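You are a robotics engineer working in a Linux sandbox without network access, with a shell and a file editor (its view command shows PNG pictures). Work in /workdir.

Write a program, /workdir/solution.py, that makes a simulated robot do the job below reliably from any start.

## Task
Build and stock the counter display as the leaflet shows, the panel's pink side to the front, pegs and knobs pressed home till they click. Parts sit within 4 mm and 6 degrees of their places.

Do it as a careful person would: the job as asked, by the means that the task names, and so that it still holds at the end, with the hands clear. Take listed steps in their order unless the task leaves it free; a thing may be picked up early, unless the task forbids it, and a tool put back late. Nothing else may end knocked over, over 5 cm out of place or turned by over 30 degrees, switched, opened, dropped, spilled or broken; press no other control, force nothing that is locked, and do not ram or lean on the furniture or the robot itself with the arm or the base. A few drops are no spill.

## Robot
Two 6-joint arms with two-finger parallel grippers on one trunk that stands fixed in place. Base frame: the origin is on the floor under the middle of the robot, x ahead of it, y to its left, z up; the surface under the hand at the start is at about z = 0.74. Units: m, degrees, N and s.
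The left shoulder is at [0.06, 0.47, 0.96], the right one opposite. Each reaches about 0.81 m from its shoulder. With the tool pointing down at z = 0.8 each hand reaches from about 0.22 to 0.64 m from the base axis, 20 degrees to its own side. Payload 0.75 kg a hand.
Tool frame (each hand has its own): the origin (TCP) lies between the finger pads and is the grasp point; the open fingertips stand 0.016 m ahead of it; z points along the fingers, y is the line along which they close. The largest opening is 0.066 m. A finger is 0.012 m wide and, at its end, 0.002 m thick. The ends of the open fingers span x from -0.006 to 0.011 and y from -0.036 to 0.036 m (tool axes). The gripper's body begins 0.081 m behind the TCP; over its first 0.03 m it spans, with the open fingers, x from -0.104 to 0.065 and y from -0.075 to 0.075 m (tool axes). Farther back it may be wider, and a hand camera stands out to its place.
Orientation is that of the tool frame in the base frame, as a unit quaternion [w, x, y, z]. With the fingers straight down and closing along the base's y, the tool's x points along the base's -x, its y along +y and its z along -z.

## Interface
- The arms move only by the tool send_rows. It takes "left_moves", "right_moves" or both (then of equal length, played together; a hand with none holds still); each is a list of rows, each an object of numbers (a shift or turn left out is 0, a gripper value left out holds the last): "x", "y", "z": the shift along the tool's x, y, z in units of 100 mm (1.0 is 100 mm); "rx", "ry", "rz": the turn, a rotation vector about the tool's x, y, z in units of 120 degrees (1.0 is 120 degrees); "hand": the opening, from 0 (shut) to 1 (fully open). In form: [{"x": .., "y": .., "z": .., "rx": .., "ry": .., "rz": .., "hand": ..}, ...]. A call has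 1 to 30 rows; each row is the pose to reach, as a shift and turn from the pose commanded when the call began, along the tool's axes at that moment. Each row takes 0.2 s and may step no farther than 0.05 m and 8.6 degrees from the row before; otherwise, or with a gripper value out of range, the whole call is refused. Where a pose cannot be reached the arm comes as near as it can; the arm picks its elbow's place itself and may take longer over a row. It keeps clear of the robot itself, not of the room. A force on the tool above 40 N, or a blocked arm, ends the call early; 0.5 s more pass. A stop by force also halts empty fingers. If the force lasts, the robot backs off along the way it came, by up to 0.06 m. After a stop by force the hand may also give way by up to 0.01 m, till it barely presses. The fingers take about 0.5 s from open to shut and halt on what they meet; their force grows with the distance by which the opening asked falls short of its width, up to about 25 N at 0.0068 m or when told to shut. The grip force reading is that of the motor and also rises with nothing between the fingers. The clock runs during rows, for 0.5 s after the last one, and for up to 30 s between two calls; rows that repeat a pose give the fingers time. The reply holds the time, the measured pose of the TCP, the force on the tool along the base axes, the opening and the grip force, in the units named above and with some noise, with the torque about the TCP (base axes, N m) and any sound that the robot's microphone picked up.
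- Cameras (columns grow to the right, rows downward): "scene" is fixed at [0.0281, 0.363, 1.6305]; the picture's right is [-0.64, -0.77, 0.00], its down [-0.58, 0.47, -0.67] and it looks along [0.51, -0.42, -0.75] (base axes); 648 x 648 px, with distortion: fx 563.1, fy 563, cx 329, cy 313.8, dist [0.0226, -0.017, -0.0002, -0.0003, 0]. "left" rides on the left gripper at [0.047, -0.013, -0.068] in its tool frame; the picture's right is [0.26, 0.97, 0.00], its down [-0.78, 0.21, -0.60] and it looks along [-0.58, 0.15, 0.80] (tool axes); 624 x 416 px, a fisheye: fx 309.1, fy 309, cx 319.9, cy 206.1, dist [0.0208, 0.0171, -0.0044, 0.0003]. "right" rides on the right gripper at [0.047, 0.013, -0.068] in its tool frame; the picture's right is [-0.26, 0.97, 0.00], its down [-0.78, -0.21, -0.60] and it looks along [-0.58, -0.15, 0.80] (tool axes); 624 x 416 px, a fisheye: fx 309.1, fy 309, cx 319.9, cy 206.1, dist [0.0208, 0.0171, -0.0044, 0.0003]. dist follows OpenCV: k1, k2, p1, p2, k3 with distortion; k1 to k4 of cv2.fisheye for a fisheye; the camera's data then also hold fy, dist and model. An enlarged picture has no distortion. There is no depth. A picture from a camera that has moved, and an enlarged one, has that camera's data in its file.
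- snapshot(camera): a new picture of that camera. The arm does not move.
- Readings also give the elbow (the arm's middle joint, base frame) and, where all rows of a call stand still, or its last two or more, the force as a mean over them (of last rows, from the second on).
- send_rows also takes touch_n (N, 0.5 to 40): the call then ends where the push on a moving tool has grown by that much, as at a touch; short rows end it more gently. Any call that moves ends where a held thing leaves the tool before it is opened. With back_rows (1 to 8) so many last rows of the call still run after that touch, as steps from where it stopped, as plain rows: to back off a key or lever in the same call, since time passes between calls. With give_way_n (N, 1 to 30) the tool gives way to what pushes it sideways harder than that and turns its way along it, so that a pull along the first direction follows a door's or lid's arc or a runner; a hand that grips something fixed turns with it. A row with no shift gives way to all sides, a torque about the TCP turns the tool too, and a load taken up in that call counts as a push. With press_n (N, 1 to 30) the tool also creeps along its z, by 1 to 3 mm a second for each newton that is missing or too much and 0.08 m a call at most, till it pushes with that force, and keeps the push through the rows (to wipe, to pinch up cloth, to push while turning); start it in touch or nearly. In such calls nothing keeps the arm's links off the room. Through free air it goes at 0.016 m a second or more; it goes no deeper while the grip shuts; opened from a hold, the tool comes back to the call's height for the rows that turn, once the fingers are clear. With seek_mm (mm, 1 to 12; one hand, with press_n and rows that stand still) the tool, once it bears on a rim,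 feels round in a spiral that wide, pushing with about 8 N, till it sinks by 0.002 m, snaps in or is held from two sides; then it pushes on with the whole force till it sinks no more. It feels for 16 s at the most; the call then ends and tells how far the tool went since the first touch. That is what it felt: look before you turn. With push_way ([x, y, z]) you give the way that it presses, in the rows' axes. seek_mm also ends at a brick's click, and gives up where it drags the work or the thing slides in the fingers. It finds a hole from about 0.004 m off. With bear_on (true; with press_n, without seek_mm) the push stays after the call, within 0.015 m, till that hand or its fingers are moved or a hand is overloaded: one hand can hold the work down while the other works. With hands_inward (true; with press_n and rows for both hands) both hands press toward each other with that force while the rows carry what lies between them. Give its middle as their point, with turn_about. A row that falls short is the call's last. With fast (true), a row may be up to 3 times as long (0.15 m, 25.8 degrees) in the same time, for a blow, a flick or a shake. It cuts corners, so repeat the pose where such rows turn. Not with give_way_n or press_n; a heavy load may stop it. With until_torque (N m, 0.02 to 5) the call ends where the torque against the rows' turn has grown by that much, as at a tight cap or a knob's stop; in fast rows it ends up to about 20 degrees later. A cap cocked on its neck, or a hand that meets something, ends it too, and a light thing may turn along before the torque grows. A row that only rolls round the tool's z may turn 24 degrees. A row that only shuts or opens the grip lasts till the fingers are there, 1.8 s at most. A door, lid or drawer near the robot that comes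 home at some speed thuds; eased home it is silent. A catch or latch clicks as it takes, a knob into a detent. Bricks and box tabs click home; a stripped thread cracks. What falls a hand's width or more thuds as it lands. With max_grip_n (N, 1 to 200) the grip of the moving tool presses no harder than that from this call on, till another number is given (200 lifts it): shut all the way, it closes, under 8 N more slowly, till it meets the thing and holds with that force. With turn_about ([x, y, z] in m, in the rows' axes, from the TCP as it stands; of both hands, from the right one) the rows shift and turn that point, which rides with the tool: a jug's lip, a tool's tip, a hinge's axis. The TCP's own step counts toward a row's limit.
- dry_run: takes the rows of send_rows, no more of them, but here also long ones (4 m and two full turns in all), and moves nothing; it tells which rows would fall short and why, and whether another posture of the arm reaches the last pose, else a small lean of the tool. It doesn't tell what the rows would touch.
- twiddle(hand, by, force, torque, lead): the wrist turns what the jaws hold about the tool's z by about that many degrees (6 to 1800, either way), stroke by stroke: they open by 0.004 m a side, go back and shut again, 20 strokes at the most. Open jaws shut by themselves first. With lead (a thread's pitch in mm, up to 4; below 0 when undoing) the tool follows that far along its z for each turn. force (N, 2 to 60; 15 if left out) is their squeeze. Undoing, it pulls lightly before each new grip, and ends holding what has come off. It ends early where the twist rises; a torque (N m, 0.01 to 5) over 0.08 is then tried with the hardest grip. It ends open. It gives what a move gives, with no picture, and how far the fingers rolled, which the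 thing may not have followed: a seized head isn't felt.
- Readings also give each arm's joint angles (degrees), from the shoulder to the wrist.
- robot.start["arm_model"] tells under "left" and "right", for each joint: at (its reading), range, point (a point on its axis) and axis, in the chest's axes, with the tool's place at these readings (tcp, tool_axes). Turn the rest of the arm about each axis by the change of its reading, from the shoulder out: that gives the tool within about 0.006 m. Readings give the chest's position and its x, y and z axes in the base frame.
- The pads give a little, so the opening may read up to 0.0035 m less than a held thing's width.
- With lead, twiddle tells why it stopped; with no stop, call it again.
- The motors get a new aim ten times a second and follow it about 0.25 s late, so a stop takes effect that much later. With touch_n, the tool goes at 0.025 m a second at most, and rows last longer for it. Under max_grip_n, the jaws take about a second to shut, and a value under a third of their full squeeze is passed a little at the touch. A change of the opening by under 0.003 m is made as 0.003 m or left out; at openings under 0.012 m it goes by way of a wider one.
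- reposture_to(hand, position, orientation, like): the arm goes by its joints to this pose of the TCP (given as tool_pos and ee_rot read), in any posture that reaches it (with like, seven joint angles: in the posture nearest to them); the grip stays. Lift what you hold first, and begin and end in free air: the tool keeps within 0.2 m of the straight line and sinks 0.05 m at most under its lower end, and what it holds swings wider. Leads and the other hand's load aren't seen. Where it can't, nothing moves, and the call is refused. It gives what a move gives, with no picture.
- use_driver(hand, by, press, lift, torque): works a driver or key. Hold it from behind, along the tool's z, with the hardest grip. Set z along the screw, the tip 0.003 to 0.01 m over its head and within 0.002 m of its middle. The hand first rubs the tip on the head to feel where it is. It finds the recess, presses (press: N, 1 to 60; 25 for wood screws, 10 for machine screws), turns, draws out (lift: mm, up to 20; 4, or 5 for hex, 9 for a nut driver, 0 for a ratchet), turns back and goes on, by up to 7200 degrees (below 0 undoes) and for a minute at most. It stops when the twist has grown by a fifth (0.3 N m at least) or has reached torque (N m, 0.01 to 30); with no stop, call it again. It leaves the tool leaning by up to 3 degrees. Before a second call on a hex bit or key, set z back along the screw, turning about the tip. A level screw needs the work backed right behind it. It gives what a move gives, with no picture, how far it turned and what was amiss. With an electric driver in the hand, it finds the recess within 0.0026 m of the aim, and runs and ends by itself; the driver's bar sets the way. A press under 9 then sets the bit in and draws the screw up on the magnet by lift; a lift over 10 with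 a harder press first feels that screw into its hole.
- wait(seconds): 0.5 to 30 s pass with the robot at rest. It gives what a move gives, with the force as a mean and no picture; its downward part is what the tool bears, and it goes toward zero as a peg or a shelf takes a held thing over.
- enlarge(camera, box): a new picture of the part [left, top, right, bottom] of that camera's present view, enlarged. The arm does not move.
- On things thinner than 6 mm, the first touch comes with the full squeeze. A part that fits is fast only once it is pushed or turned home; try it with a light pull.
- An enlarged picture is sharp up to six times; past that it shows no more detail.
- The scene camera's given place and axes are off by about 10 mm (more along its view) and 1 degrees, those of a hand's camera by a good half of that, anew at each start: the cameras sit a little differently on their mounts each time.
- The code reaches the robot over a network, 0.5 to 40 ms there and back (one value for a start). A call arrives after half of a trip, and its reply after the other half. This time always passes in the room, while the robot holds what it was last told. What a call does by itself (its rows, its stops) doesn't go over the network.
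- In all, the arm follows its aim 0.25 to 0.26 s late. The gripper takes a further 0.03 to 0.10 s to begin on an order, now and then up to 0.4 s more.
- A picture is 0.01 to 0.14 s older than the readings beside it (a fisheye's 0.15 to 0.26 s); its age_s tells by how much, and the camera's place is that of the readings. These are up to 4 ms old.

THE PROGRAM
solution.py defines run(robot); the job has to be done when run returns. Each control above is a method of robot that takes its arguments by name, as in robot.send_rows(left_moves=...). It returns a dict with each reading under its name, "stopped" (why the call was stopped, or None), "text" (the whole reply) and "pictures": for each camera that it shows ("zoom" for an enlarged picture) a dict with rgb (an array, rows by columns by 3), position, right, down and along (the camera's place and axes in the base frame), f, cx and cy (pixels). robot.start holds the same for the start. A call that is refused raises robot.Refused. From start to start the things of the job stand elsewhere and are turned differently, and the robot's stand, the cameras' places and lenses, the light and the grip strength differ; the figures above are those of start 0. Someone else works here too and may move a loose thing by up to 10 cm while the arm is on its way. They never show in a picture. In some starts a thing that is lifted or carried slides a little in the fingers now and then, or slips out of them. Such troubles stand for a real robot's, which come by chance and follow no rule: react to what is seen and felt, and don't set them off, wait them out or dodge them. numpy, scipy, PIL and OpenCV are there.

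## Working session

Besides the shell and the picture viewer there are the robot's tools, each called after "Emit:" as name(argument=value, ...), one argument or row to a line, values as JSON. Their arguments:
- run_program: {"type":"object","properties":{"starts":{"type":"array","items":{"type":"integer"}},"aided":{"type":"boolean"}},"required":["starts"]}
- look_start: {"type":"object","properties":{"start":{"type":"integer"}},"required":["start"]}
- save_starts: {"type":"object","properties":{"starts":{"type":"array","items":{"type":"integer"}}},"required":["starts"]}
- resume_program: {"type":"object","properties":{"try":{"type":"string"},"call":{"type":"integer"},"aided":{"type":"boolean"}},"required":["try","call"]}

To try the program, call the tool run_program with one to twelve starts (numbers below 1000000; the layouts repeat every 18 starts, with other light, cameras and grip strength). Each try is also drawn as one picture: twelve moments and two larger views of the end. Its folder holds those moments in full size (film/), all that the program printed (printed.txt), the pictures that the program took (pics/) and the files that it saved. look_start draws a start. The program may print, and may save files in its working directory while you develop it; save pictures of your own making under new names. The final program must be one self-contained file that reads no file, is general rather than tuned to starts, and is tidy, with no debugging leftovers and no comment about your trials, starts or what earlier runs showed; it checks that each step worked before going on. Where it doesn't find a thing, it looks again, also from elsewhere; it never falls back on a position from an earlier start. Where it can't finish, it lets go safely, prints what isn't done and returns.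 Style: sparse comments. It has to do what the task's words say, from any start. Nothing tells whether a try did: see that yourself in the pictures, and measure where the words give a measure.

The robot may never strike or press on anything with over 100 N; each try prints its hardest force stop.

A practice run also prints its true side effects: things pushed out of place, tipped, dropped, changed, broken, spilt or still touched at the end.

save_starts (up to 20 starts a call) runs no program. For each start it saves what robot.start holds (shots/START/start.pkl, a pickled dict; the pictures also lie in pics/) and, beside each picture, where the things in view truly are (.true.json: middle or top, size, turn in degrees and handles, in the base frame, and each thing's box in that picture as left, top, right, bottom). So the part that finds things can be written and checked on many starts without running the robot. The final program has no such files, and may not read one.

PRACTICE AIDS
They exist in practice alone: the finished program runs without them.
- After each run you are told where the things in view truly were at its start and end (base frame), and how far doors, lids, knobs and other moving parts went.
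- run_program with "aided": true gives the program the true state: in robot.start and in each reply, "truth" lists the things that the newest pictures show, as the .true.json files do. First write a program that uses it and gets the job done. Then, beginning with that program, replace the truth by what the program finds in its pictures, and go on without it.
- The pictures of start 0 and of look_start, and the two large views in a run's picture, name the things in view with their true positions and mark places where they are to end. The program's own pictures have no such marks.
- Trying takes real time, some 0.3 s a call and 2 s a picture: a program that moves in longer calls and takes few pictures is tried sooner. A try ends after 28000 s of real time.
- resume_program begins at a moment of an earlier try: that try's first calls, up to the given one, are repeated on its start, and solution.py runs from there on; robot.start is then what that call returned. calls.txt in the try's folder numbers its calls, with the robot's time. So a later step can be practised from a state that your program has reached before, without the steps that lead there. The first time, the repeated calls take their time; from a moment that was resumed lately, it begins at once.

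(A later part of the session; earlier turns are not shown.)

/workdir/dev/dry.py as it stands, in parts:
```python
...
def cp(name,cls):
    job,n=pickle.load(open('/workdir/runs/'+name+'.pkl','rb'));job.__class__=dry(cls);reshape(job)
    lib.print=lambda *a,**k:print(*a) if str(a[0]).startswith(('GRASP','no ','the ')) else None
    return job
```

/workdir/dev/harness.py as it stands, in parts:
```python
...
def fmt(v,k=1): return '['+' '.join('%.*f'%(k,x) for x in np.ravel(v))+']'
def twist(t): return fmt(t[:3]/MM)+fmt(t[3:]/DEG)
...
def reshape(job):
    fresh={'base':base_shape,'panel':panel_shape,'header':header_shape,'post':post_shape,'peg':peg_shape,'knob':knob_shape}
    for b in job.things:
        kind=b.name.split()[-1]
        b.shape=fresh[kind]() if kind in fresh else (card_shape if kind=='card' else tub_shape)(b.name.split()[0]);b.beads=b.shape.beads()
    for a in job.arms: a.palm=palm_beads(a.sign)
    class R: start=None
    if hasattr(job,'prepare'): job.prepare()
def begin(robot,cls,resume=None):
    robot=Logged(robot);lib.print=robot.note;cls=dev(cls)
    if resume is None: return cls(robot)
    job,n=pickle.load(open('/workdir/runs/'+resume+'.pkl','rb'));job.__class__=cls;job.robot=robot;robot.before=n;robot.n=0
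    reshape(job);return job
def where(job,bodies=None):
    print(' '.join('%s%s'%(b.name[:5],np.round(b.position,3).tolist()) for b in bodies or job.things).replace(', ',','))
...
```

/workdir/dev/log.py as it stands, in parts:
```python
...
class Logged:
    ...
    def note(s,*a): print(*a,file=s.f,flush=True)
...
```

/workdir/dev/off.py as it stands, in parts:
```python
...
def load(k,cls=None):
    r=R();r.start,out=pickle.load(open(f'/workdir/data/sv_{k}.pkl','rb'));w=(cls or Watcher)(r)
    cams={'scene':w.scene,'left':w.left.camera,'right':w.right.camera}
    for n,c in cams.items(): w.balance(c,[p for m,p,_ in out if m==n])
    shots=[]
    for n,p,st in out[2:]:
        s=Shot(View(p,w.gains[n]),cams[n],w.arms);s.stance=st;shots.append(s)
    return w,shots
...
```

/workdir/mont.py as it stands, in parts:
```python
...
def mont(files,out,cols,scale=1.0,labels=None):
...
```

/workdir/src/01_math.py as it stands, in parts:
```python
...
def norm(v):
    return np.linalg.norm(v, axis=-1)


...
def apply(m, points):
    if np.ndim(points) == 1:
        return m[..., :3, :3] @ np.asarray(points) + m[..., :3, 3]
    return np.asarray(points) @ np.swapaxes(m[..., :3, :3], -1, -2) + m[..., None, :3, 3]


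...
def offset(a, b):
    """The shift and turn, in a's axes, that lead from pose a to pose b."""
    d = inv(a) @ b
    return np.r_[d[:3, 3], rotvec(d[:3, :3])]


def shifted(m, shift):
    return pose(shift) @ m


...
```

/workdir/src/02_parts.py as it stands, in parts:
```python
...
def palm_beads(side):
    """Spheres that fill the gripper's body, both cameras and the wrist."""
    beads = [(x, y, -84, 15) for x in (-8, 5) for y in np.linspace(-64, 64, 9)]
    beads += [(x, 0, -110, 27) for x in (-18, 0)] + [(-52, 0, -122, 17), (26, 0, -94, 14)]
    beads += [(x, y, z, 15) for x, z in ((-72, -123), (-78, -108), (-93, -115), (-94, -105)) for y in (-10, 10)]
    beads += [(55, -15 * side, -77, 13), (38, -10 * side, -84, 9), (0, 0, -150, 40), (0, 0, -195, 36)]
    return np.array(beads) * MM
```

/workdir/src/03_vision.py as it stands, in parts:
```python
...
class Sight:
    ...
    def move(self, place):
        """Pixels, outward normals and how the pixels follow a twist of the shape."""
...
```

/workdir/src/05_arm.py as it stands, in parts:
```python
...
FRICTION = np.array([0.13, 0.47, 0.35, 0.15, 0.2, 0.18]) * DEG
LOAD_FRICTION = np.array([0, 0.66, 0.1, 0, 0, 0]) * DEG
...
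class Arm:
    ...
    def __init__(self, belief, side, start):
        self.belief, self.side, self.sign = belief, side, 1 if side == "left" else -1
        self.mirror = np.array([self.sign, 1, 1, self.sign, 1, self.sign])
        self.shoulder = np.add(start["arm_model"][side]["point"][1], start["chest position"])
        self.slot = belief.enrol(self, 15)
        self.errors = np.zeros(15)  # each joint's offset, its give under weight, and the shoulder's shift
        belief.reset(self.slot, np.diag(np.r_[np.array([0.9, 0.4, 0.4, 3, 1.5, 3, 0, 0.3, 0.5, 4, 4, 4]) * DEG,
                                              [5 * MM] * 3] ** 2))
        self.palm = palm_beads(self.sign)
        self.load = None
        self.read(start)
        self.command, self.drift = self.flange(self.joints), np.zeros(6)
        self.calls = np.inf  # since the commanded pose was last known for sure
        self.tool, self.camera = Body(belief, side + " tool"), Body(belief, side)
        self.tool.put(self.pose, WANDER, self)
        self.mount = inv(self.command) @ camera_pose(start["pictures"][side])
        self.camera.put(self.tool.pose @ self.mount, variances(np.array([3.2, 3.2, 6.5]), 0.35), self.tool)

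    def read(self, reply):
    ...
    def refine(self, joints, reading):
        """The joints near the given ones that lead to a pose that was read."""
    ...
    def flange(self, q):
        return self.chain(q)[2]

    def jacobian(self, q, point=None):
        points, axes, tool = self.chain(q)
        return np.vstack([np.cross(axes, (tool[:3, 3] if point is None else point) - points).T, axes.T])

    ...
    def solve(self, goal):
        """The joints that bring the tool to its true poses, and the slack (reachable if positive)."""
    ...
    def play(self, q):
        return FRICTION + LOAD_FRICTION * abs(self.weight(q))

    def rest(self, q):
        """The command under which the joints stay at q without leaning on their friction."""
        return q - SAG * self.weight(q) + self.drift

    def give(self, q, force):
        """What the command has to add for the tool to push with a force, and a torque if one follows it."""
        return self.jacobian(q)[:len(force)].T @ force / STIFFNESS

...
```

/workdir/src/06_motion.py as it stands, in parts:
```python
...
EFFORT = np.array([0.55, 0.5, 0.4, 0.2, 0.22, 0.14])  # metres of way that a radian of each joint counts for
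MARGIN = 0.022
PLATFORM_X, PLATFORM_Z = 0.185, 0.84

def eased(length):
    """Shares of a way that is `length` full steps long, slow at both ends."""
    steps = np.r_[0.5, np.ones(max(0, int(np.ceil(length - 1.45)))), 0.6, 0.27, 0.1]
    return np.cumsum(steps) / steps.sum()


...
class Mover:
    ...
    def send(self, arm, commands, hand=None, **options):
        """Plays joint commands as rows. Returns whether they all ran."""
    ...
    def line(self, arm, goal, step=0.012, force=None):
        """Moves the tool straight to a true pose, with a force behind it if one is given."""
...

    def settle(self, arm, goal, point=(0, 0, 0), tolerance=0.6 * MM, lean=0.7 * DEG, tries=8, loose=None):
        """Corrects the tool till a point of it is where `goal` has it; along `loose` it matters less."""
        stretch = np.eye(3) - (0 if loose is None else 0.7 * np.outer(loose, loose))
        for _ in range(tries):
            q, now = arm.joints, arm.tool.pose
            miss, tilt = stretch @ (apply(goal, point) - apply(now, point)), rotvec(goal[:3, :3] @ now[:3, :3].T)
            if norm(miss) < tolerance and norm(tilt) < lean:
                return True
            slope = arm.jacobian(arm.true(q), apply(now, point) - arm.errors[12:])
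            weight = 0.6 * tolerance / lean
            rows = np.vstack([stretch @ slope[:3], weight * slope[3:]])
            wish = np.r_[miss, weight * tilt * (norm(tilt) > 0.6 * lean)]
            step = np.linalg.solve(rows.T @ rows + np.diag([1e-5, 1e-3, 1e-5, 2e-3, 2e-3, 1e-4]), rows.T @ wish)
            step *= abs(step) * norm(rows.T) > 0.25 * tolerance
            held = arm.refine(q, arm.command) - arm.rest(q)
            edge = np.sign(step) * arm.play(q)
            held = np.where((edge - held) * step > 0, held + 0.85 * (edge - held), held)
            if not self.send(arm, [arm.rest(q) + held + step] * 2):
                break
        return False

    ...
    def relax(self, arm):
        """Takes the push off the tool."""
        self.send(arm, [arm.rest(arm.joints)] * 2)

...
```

```bash
cd /workdir; cat > solution.py <<'EOF'
import sys; sys.path.insert(0,'/workdir/dev')
from harness import *
def run(robot):
    job=begin(robot,Builder,'021_start3/hover');arm=job.left;out=[]
    job.line(arm,shifted(arm.tool.pose,.03*Z));job.relax(arm)
    def go(name,rows,n,**k):
        for _ in range(n):
            r=job.robot.send_rows(left_moves=rows,**k);arm.read(r)
            out.append((name,arm.joints.copy(),np.r_[r['left_wrist_force'],r['left_torque']]))
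    for s in (1,-1,1): go('ry%+d'%s,[{'ry':s*.001}]*2,14)
    go('wig',[{'rz':2/120},{}],8)
    go('wigy',[{'y':.04},{}],8)
    for s in (-1,1,-1): go('z%+d'%s,[{'z':s*.002}]*2,14)
    pickle.dump(out,open('/workdir/data/ramp3.pkl','wb'))
EOF
cat > dev/r4.py <<'EOF'
from dry import *
w=cp('021_start3/hover',Builder);arm=w.left
out=pickle.load(open('../data/ramp3.pkl','rb'))
A=[q-arm.jacobian(q).T@f/STIFFNESS for n,q,f in out]
ims=[]
D=np.array([offset(arm.flange(A[0]),arm.flange(a)) for a in A])/np.r_[[MM]*3,[DEG]*3]
R=np.array([offset(arm.flange(A[0]),arm.flange(o[1])) for o in out])/np.r_[[MM]*3,[DEG]*3]
for j in range(6):
    im=np.full((300,800,3),255,np.uint8);a=max(np.ptp(D[:,j]),np.ptp(R[:,j]),1.5)*.6;m=(D[:,j].max()+D[:,j].min())/2
    P=lambda v:np.column_stack([np.linspace(10,790,len(v)),150-(v-m)/a*140]).astype(np.int32)
    for g in np.arange(-20,20)*(.5): cv2.line(im,(0,int(150-(g-m)/a*140)),(800,int(150-(g-m)/a*140)),(220,220,220))
    for i in range(1,len(out)):
        if out[i][0]!=out[i-1][0]: x=P(D[:,j])[i,0]-4;cv2.line(im,(x,0),(x,300),(150,150,150))
    cv2.polylines(im,[P(R[:,j])],False,(0,0,255));cv2.polylines(im,[P(D[:,j])],False,(255,0,0))
    for p in P(D[:,j]): cv2.circle(im,tuple(map(int,p)),2,(200,0,0),-1)
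    ims.append(im)
mont([ims[i] for i in (0,3,1,4,2,5)],'../v/a.png',2,1,['x','rx','y','ry','z','rz'])
EOF
```

```text
(no output)
```

Emit:
resume_program(
  try="021_start3",
  call=136,
)

```text
start 3: the program ran to its end; ended at 334 s after 102 calls; force stops 0; side effects: show post is still touched; picture: runs/027_start3/film.png
truly, at the start (base frame, m): display base middle [0.566, -0.106, 0.757], turned -87.0 degrees; grooved post middle [0.555, 0.28, 0.854], turned -180.0 degrees; grooved post middle [0.555, 0.21, 0.854], turned -180.0 degrees; pink peg panel middle [0.746, 0.2, 0.81], turned -90.0 degrees; header sign middle [0.695, 0.2, 0.769], turned -90.0 degrees; red hair tie card middle [0.625, -0.442, 0.784], turned -90.0 degrees; yellow hair tie card middle [0.565, -0.358, 0.784], turned -90.0 degrees; blue hair tie card middle [0.625, -0.358, 0.784], turned -90.0 degrees; purple hair tie card middle [0.565, -0.442, 0.784], turned -90.0 degrees; black elastics tub middle [0.41, -0.153, 0.761], turned 78.0 degrees; orange elastics tub middle [0.589, 0.129, 0.761], turned -105.0 degrees; green elastics tub middle [0.328, -0.154, 0.761], turned -139.0 degrees; pink post knob middle [0.46, 0.248, 0.76], turned -90.0 degrees; pink post knob middle [0.361, 0.002, 0.752], turned 44.0 degrees; display peg middle [0.466, -0.331, 0.761], turned -90.0 degrees; display peg middle [0.466, -0.377, 0.761], turned -90.0 degrees
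truly, at the end (base frame, m): display base middle [0.361, -0.009, 0.757], turned -87.0 degrees; grooved post middle [0.555, 0.28, 0.854], turned -180.0 degrees; grooved post middle [0.418, -0.146, 0.932], turned 93.0 degrees; pink peg panel middle [0.746, 0.2, 0.81], turned -90.0 degrees; header sign middle [0.695, 0.2, 0.769], turned -90.0 degrees; red hair tie card middle [0.625, -0.442, 0.784], turned -90.0 degrees; yellow hair tie card middle [0.565, -0.358, 0.784], turned -90.0 degrees; blue hair tie card middle [0.625, -0.358, 0.784], turned -90.0 degrees; purple hair tie card middle [0.565, -0.442, 0.784], turned -90.0 degrees; black elastics tub middle [0.34, -0.32, 0.761], turned 18.0 degrees; orange elastics tub middle [0.379, 0.241, 0.761], turned -105.0 degrees; green elastics tub middle [0.261, -0.301, 0.761], turned -169.0 degrees; pink post knob middle [0.46, 0.248, 0.76], turned -90.0 degrees; pink post knob middle [0.28, 0.238, 0.752], turned -16.0 degrees; display peg middle [0.466, -0.331, 0.761], turned -90.0 degrees; display peg middle [0.466, -0.377, 0.761], turned -90.0 degrees
```

```bash
cd /workdir/dev; python3 r4.py
```

```text
(no output)
```

View /workdir/v/a.png

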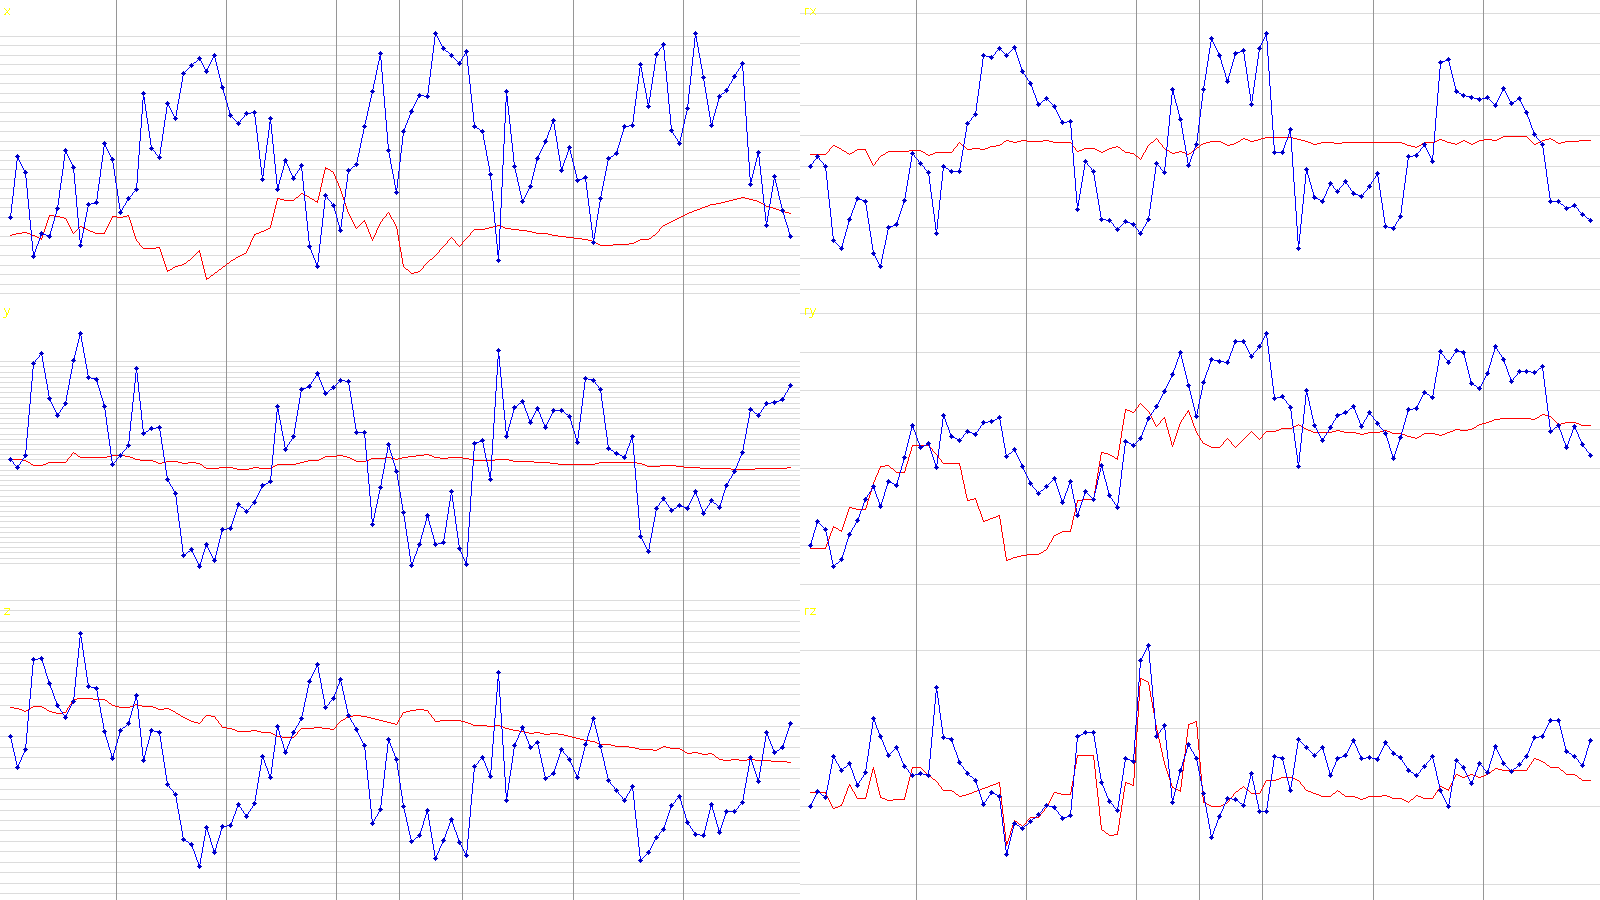

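```bash
cd /workdir/dev; cat > r5.py <<'EOF'
from dry import *
w=cp('021_start3/hover',Builder);arm=w.left
out=pickle.load(open('../data/ramp3.pkl','rb'))
for n,q,f in out[:58]: print('%-5s'%n,fmt((q-out[0][1])/DEG,2),twist(offset(arm.flange(out[0][1]),arm.flange(q))),fmt(arm.jacobian(q).T@f,2))
EOF
python3 r5.py
```

```text
ry+1  [0.00 0.00 0.00 0.00 0.00 0.00] [0.0 0.0 0.0][0.0 0.0 0.0] [0.37 0.61 -0.37 -0.02 -0.50 -0.08]
ry+1  [-0.00 -0.01 -0.01 -0.02 0.01 0.02] [0.1 -0.0 -0.0][-0.0 0.0 0.0] [0.46 1.37 0.20 -0.11 -0.40 -0.04]
ry+1  [-0.01 -0.02 -0.00 -0.02 0.02 0.02] [0.1 -0.1 -0.2][-0.0 0.0 0.0] [0.12 1.06 -0.01 -0.10 -0.46 -0.07]
ry+1  [-0.03 -0.01 0.19 0.71 -0.26 -0.61] [-0.0 -0.6 0.0][0.2 0.3 -0.1] [-1.81 0.35 -2.26 0.25 -1.65 -0.03]
ry+1  [-0.05 0.02 0.13 0.58 -0.15 -0.51] [-0.2 -0.6 0.1][0.1 0.2 -0.1] [-2.15 0.55 -2.01 0.10 -1.65 -0.10]
ry+1  [-0.06 -0.02 0.17 1.18 -0.12 -1.14] [1.0 -0.3 -0.2][-0.0 0.5 0.1] [-1.00 0.15 -1.43 0.13 -1.20 -0.04]
ry+1  [-0.04 -0.08 0.27 1.15 -0.24 -1.04] [1.0 -0.3 -0.3][0.1 0.5 -0.0] [-0.71 0.49 -1.04 0.05 -0.97 -0.06]
ry+1  [-0.04 -0.07 0.27 1.17 -0.24 -1.06] [0.9 -0.3 -0.2][0.1 0.5 -0.0] [-1.12 1.16 -0.59 -0.06 -1.01 -0.06]
ry+1  [-0.07 -0.00 0.53 2.34 -0.17 -2.42] [0.1 0.6 0.4][-0.2 0.8 0.2] [-1.58 1.53 -1.60 0.08 -1.73 -0.08]
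ry+1  [-0.08 0.00 0.61 2.81 -0.38 -2.67] [0.5 0.1 0.4][-0.0 1.1 -0.0] [-2.37 0.25 -2.36 0.25 -1.79 -0.03]
ry+1  [-0.06 -0.04 0.73 2.91 -0.51 -2.76] [0.2 0.1 0.4][0.1 1.1 -0.0] [-1.35 0.98 -1.75 0.16 -1.43 -0.06]
ry+1  [-0.06 -0.04 0.71 2.72 -0.48 -2.59] [0.1 0.1 0.4][0.1 1.0 -0.0] [-1.37 0.99 -1.60 0.16 -1.37 -0.03]
ry+1  [-0.06 -0.04 0.71 2.72 -0.48 -2.59] [0.1 0.1 0.4][0.1 1.0 -0.0] [-0.83 1.77 -0.93 0.00 -1.09 -0.09]
ry+1  [-0.05 -0.15 0.95 3.55 -0.61 -3.56] [1.0 0.4 0.1][0.1 1.3 0.2] [0.55 1.13 -0.02 -0.08 -0.44 -0.06]
ry-1  [-0.06 -0.17 0.99 3.58 -0.61 -3.59] [0.9 0.4 0.0][0.1 1.3 0.2] [0.38 0.43 -0.48 0.04 -0.51 -0.04]
ry-1  [-0.09 -0.13 0.87 3.51 -0.48 -3.47] [1.0 0.3 -0.0][-0.0 1.3 0.1] [0.04 0.48 -0.33 0.00 -0.50 -0.05]
ry-1  [-0.12 -0.10 0.99 3.49 -0.55 -3.49] [-0.3 0.0 0.1][0.0 1.2 0.1] [-1.69 1.33 -1.64 0.28 -1.51 0.06]
ry-1  [-0.14 -0.11 1.00 3.28 -0.51 -3.28] [-0.7 -0.1 0.0][0.0 1.1 0.0] [-0.76 2.17 0.52 -0.14 -0.34 0.02]
ry-1  [-0.14 -0.11 1.00 3.28 -0.51 -3.28] [-0.7 -0.1 0.0][0.0 1.1 0.0] [-0.84 1.42 0.14 -0.04 -0.35 0.04]
ry-1  [-0.12 -0.17 1.11 3.30 -0.72 -3.27] [-0.6 -0.4 -0.1][0.2 1.1 -0.0] [-0.75 1.35 -0.05 -0.07 -0.61 -0.02]
ry-1  [-0.12 -0.14 0.96 2.28 -0.48 -2.37] [-1.9 -0.2 -0.1][0.1 0.6 -0.0] [0.10 1.94 1.89 -0.34 0.28 0.04]
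ry-1  [-0.12 -0.17 0.98 2.33 -0.49 -2.42] [-1.6 -0.2 -0.2][0.1 0.6 0.0] [0.51 1.81 1.73 -0.29 0.33 0.02]
ry-1  [-0.12 -0.16 0.75 1.45 -0.32 -1.58] [-1.5 -0.4 -0.5][0.1 0.3 0.0] [1.43 1.94 3.29 -0.51 1.43 0.05]
ry-1  [-0.10 -0.23 0.82 1.52 -0.39 -1.67] [-1.2 -0.3 -0.7][0.1 0.4 0.0] [1.36 2.06 3.12 -0.46 1.33 0.04]
ry-1  [-0.11 -0.23 0.77 1.50 -0.38 -1.64] [-0.8 -0.5 -0.8][0.1 0.4 0.1] [1.85 2.23 3.06 -0.44 1.32 0.03]
ry-1  [-0.08 -0.11 0.48 0.15 -0.30 -0.01] [-2.3 -0.9 -0.4][0.2 -0.2 -0.3] [0.99 2.06 3.32 -0.54 1.38 0.03]
ry-1  [-0.09 -0.10 0.44 0.20 -0.26 -0.20] [-2.0 -0.9 -0.4][0.2 -0.1 -0.2] [1.44 2.36 3.38 -0.50 1.40 0.05]
ry-1  [-0.09 -0.24 0.62 0.29 -0.31 -0.25] [-1.7 -0.8 -0.9][0.2 -0.1 -0.2] [0.84 1.86 2.79 -0.45 1.08 0.05]
ry+1  [-0.09 -0.24 0.56 0.24 -0.27 -0.24] [-1.4 -0.8 -1.0][0.2 -0.1 -0.2] [1.08 1.71 2.12 -0.32 0.75 0.02]
ry+1  [-0.10 -0.23 0.49 0.15 -0.23 -0.14] [-1.1 -1.0 -1.1][0.2 -0.1 -0.2] [0.52 1.52 1.75 -0.30 0.47 0.02]
ry+1  [-0.10 -0.25 0.51 0.29 -0.27 -0.33] [-0.9 -1.0 -1.1][0.2 -0.0 -0.1] [0.74 1.70 1.72 -0.29 0.47 0.02]
ry+1  [-0.08 -0.24 0.44 0.53 -0.25 -0.58] [0.0 -0.8 -1.1][0.2 0.2 0.0] [0.60 1.48 1.39 -0.31 0.45 -0.04]
ry+1  [-0.09 -0.25 0.45 0.63 -0.26 -0.66] [0.2 -0.9 -1.2][0.2 0.2 -0.0] [0.20 0.44 0.85 -0.23 0.35 -0.05]
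ry+1  [-0.09 -0.24 0.40 0.57 -0.25 -0.58] [0.4 -0.9 -1.2][0.2 0.2 -0.0] [0.03 1.14 1.23 -0.35 0.34 -0.07]
ry+1  [-0.10 -0.26 0.41 1.34 -0.16 -1.49] [1.9 -0.5 -1.4][0.1 0.6 0.2] [-0.89 0.60 -1.33 0.09 -1.14 -0.07]
ry+1  [-0.10 -0.29 0.49 1.42 -0.23 -1.57] [1.8 -0.5 -1.4][0.1 0.6 0.2] [-0.29 0.71 -0.16 0.02 -0.29 0.01]
ry+1  [-0.10 -0.29 0.49 1.42 -0.23 -1.57] [1.8 -0.5 -1.4][0.1 0.6 0.2] [-0.59 0.38 -0.31 0.02 -0.38 0.02]
ry+1  [-0.12 -0.24 0.74 2.97 -0.39 -2.57] [2.2 -0.3 -1.0][0.0 1.2 -0.2] [-1.26 0.94 -1.56 0.15 -1.26 -0.03]
ry+1  [-0.10 -0.29 0.86 3.01 -0.50 -2.59] [2.0 -0.2 -1.0][0.1 1.2 -0.3] [-1.24 -0.11 -2.05 0.27 -1.23 -0.03]
ry+1  [-0.09 -0.30 0.88 2.87 -0.53 -2.47] [1.7 -0.2 -1.0][0.1 1.1 -0.3] [-1.52 -0.39 -2.24 0.25 -1.34 -0.06]
ry+1  [-0.10 -0.31 0.99 4.24 -0.56 -4.01] [3.6 0.2 -1.0][0.0 1.8 0.1] [-0.81 0.30 -1.96 0.24 -1.37 -0.08]
ry+1  [-0.11 -0.33 1.04 4.24 -0.55 -4.01] [3.3 0.2 -1.1][0.0 1.8 0.0] [-1.01 0.13 -1.90 0.22 -1.34 -0.07]
wig   [-0.16 -0.24 1.13 4.77 -0.48 -5.25] [2.4 0.3 -0.7][-0.1 1.9 0.7] [-1.22 -0.01 -2.08 0.22 -1.28 -0.10]
wig   [-0.12 -0.29 1.41 4.82 -0.81 -5.37] [1.1 0.2 -0.4][0.2 1.8 0.7] [-1.24 1.20 -1.65 0.12 -1.45 -0.10]
wig   [-0.12 -0.30 1.44 4.48 -0.92 -4.81] [0.3 -0.2 -0.4][0.3 1.6 0.4] [-0.58 0.89 -0.04 -0.17 -0.49 -0.11]
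wig   [-0.17 -0.22 1.29 4.62 -0.70 -4.68] [0.8 -0.2 -0.4][0.1 1.7 0.2] [-0.61 1.34 0.24 -0.08 -0.55 0.02]
wig   [-0.17 -0.25 1.29 3.92 -0.57 -3.92] [-0.3 0.1 -0.5][0.0 1.3 0.0] [1.18 1.83 2.02 -0.36 0.82 -0.01]
wig   [-0.17 -0.28 1.35 4.52 -0.65 -4.41] [0.7 0.1 -0.6][0.1 1.6 0.0] [0.39 2.07 1.89 -0.32 0.31 0.04]
wig   [-0.18 -0.28 1.35 4.83 -0.61 -5.11] [1.2 0.1 -0.7][0.0 1.8 0.4] [-0.30 0.70 0.41 -0.24 -0.25 -0.09]
wig   [-0.17 -0.32 1.38 4.27 -0.67 -4.65] [0.5 -0.1 -0.8][0.1 1.5 0.5] [0.44 0.70 -0.16 -0.13 -0.12 -0.15]
wigy  [-0.14 -0.31 1.70 4.45 -0.90 -4.42] [-1.6 0.2 -0.2][0.2 1.4 -0.1] [0.98 1.73 1.69 -0.24 0.66 0.05]
wigy  [-0.12 -0.33 1.78 4.44 -0.96 -4.41] [-2.0 0.3 -0.1][0.2 1.3 -0.1] [1.98 1.80 3.03 -0.46 1.45 0.02]
wigy  [-0.11 -0.33 1.77 4.41 -0.97 -4.37] [-1.9 0.4 -0.1][0.2 1.3 -0.1] [1.54 2.07 2.73 -0.40 1.18 0.03]
wigy  [-0.12 -0.31 1.72 4.59 -0.89 -4.54] [-1.4 0.5 -0.1][0.1 1.4 -0.1] [0.90 1.90 2.36 -0.36 0.92 0.04]
wigy  [-0.14 -0.38 1.66 4.18 -0.84 -4.21] [-1.1 0.2 -0.7][0.2 1.3 -0.0] [1.33 2.46 3.39 -0.55 1.28 0.05]
wigy  [-0.12 -0.39 1.65 4.32 -0.95 -4.35] [-0.6 0.1 -0.6][0.3 1.4 0.0] [1.24 2.04 3.29 -0.55 1.34 0.02]
wigy  [-0.12 -0.38 1.62 4.49 -0.90 -4.44] [-0.1 0.2 -0.6][0.2 1.5 -0.0] [0.48 2.27 2.00 -0.34 0.36 0.03]
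wigy  [-0.11 -0.39 1.67 4.36 -0.94 -4.34] [-0.6 0.2 -0.6][0.2 1.4 -0.0] [1.46 1.95 3.10 -0.50 1.34 0.04]
```

```bash
cd /workdir; python3 - <<'EOF'
import re
p='src/06_motion.py';s=open(p).read()
s=s.replace('''    def settle(self, arm, goal,''','''    def ease(self, arm, goal, step=0.003, force=np.zeros(3), learn=0.25):
        """A short, exact move. Joints that hardly have to turn keep their command; the others' misses are noted."""
        start, q = arm.joints, arm.solve(goal)[0]
        way = np.sign(q - start) * (abs(q - start) > HARDLY)
        held = arm.refine(start, arm.command)
        first, last = (np.where(way, arm.rest(k) + way * arm.play(k) + arm.give(k, force), held) for k in (start, q))
        shares = eased(norm((goal - arm.tool.pose)[:3, 3]) / step)
        done = self.send(arm, first + shares[1:, None] * (last - first))
        miss = learn * abs(way) * np.clip(q - arm.joints, -0.5 * DEG, 0.5 * DEG)
        arm.drift, arm.stick = arm.drift + miss, np.clip(arm.stick + way * miss, -0.7 * FRICTION, FRICTION)
        return done

    def settle(self, arm, goal,''')
s=s.replace("MARGIN = 0.022\n","HARDLY = np.array([0.02, 0.03, 0.04, 0.2, 0.08, 0.2]) * DEG\nMARGIN = 0.022\n")
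open(p,'w').write(s)
p='src/05_arm.py';s=open(p).read()
s=s.replace("self.command, self.drift = self.flange(self.joints), np.zeros(6)","self.command = self.flange(self.joints)\n        self.drift, self.stick = np.zeros(6), np.zeros(6)  # what is learnt of the joints' sag and friction")
s=s.replace("return FRICTION + LOAD_FRICTION","return FRICTION + self.stick + LOAD_FRICTION")
open(p,'w').write(s)
p='dev/harness.py';s=open(p).read()
s=s.replace("for a in job.arms: a.palm=palm_beads(a.sign)","for a in job.arms:\n        a.palm=palm_beads(a.sign)\n        if not hasattr(a,'stick'): a.stick=np.zeros(6)")
open(p,'w').write(s)
EOF
cat > solution.py <<'EOF'
import sys; sys.path.insert(0,'/workdir/dev')
from harness import *
def run(robot):
    job=begin(robot,Builder,'021_start3/hover');arm=job.left;out=[]
    home=arm.tool.pose;pt=apply(arm.load.local,np.array([4,0,-211])*MM);rng=np.random.default_rng(1)
    for k in range(12):
        T=shifted(home,np.r_[rng.uniform(-3,3,2)*MM,0]);line=''
        job.line(arm,shifted(T,.022*Z))
        for g in (12,7,3,0,-3):
            G=shifted(T,g*MM*Z);q=arm.solve(G)[0];job.ease(arm,G)
            line+=fmt((apply(arm.tool.pose,pt)-apply(G,pt))/MM)
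        job.robot.note('RES',line,fmt((arm.joints-q)/DEG,2),fmt(arm.drift/DEG,2),fmt(arm.stick/DEG,2))
EOF
```

```text
(no output)
```

Emit:
resume_program(
  try="021_start3",
  call=136,
)

```text
start 3: the program ran to its end; ended at 337 s after 72 calls; force stops 0; side effects: show post is still touched; picture: runs/028_start3/film.png
truly, at the start (base frame, m): display base middle [0.566, -0.106, 0.757], turned -87.0 degrees; grooved post middle [0.555, 0.28, 0.854], turned -180.0 degrees; grooved post middle [0.555, 0.21, 0.854], turned -180.0 degrees; pink peg panel middle [0.746, 0.2, 0.81], turned -90.0 degrees; header sign middle [0.695, 0.2, 0.769], turned -90.0 degrees; red hair tie card middle [0.625, -0.442, 0.784], turned -90.0 degrees; yellow hair tie card middle [0.565, -0.358, 0.784], turned -90.0 degrees; blue hair tie card middle [0.625, -0.358, 0.784], turned -90.0 degrees; purple hair tie card middle [0.565, -0.442, 0.784], turned -90.0 degrees; black elastics tub middle [0.41, -0.153, 0.761], turned 78.0 degrees; orange elastics tub middle [0.589, 0.129, 0.761], turned -105.0 degrees; green elastics tub middle [0.328, -0.154, 0.761], turned -139.0 degrees; pink post knob middle [0.46, 0.248, 0.76], turned -90.0 degrees; pink post knob middle [0.361, 0.002, 0.752], turned 44.0 degrees; display peg middle [0.466, -0.331, 0.761], turned -90.0 degrees; display peg middle [0.466, -0.377, 0.761], turned -90.0 degrees
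truly, at the end (base frame, m): display base middle [0.361, -0.009, 0.757], turned -87.0 degrees; grooved post middle [0.555, 0.28, 0.854], turned -180.0 degrees; grooved post middle [0.416, -0.145, 0.896], turned 93.0 degrees; pink peg panel middle [0.746, 0.2, 0.81], turned -90.0 degrees; header sign middle [0.695, 0.2, 0.769], turned -90.0 degrees; red hair tie card middle [0.625, -0.442, 0.784], turned -90.0 degrees; yellow hair tie card middle [0.565, -0.358, 0.784], turned -90.0 degrees; blue hair tie card middle [0.625, -0.358, 0.784], turned -90.0 degrees; purple hair tie card middle [0.565, -0.442, 0.784], turned -90.0 degrees; black elastics tub middle [0.34, -0.32, 0.761], turned 18.0 degrees; orange elastics tub middle [0.379, 0.241, 0.761], turned -105.0 degrees; green elastics tub middle [0.261, -0.301, 0.761], turned -169.0 degrees; pink post knob middle [0.46, 0.248, 0.76], turned -90.0 degrees; pink post knob middle [0.28, 0.238, 0.752], turned -16.0 degrees; display peg middle [0.466, -0.331, 0.761], turned -90.0 degrees; display peg middle [0.466, -0.377, 0.761], turned -90.0 degrees
```

```bash
cd /workdir; grep RES runs/028_start3/log.txt
```

```text
RES [0.6 0.3 -0.2][0.3 0.1 0.2][0.7 -1.2 0.5][0.6 -1.4 2.8][-0.3 -1.1 1.8] [0.01 -0.13 0.14 0.70 -0.03 -0.58] [-0.03 -0.08 -0.08 -0.00 -0.14 0.05] [0.01 0.02 0.00 -0.10 0.00 -0.09]
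RES [-2.3 0.8 -0.2][-0.2 0.5 -2.2][0.7 0.2 -0.1][-0.0 0.5 -0.9][-0.6 -0.2 0.2] [-0.02 -0.01 0.03 0.18 0.11 -0.05] [-0.05 -0.02 -0.21 -0.18 -0.11 0.23] [-0.01 0.03 -0.15 -0.04 -0.03 -0.04]
RES [2.5 0.2 1.2][1.1 0.3 -0.1][-0.1 -0.8 0.4][-0.3 -0.9 0.2][0.4 0.8 -0.0] [-0.00 -0.14 0.21 -0.14 -0.14 -0.01] [-0.03 -0.06 -0.20 -0.10 0.00 0.20] [0.01 0.05 -0.13 -0.02 -0.14 -0.13]
RES [0.3 -0.3 -1.0][-0.6 -0.7 2.3][-0.8 0.1 -0.9][-0.2 -0.6 1.3][-0.6 1.7 -2.3] [-0.01 0.14 -0.14 -0.95 0.22 0.86] [-0.00 -0.11 -0.20 -0.32 -0.09 0.30] [0.01 0.04 -0.19 -0.10 -0.01 -0.00]
RES [1.8 -0.7 2.2][0.5 0.5 -1.7][0.1 -0.2 0.6][0.1 -0.7 0.7][-0.7 -0.3 1.0] [-0.03 -0.07 0.02 0.20 0.19 -0.10] [0.01 -0.14 0.04 0.03 -0.14 -0.09] [0.02 0.01 -0.01 0.00 0.04 0.14]
RES [-0.8 1.6 -3.3][1.2 0.7 0.2][1.1 -0.4 -0.0][0.2 -0.1 0.1][-0.2 1.3 -2.9] [-0.02 0.15 0.10 -0.20 -0.02 0.10] [-0.01 -0.07 -0.14 -0.18 -0.01 0.29] [0.01 0.02 -0.19 -0.09 -0.04 -0.12]
RES [0.1 -1.6 2.1][-0.2 -1.0 0.2][1.7 2.2 -2.1][0.8 0.8 1.3][0.5 0.3 0.9] [0.03 -0.20 0.23 0.03 -0.16 -0.39] [-0.03 -0.03 -0.06 0.07 0.00 -0.02] [0.01 0.06 -0.11 0.01 -0.06 -0.01]
RES [0.5 0.1 -1.0][-0.2 0.5 -0.2][-0.4 -0.1 0.6][0.6 -0.3 1.4][-0.4 0.4 -2.0] [0.08 0.14 -0.07 -0.46 -0.10 0.34] [-0.00 -0.06 -0.04 -0.03 0.00 0.13] [0.04 0.04 -0.11 0.03 -0.08 0.08]
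RES [-0.3 -0.5 1.2][-0.6 0.3 0.6][1.8 -1.4 2.6][0.6 0.7 -1.5][-0.7 0.7 -1.4] [-0.01 0.04 0.10 -0.08 0.10 0.01] [-0.00 -0.03 -0.11 0.03 0.08 0.07] [0.04 0.09 -0.13 -0.08 -0.12 -0.04]
RES [-0.6 -0.5 0.1][-0.5 0.7 -2.2][-0.7 0.2 -0.6][-0.3 -0.2 1.6][-0.5 0.7 -1.0] [-0.03 0.08 -0.09 -0.34 0.16 0.45] [-0.01 -0.06 -0.08 0.31 0.03 -0.31] [0.03 0.04 -0.07 0.15 0.02 0.18]
RES [0.3 -1.6 2.1][-0.3 1.2 -3.3][1.2 1.0 -0.4][0.4 -0.0 -0.1][0.1 0.1 -1.7] [-0.05 0.13 0.17 0.63 -0.10 -0.56] [0.02 -0.12 -0.19 0.26 -0.03 -0.13] [0.02 0.01 -0.18 -0.10 -0.05 -0.13]
RES [0.6 -1.8 2.5][0.1 -0.2 0.3][-0.6 -0.0 -0.2][1.5 0.7 -0.3][0.1 0.4 -0.2] [0.02 0.09 -0.33 -0.86 0.17 0.68] [-0.01 -0.17 -0.03 0.22 -0.03 -0.15] [0.03 0.01 -0.16 0.02 -0.05 0.02]
```

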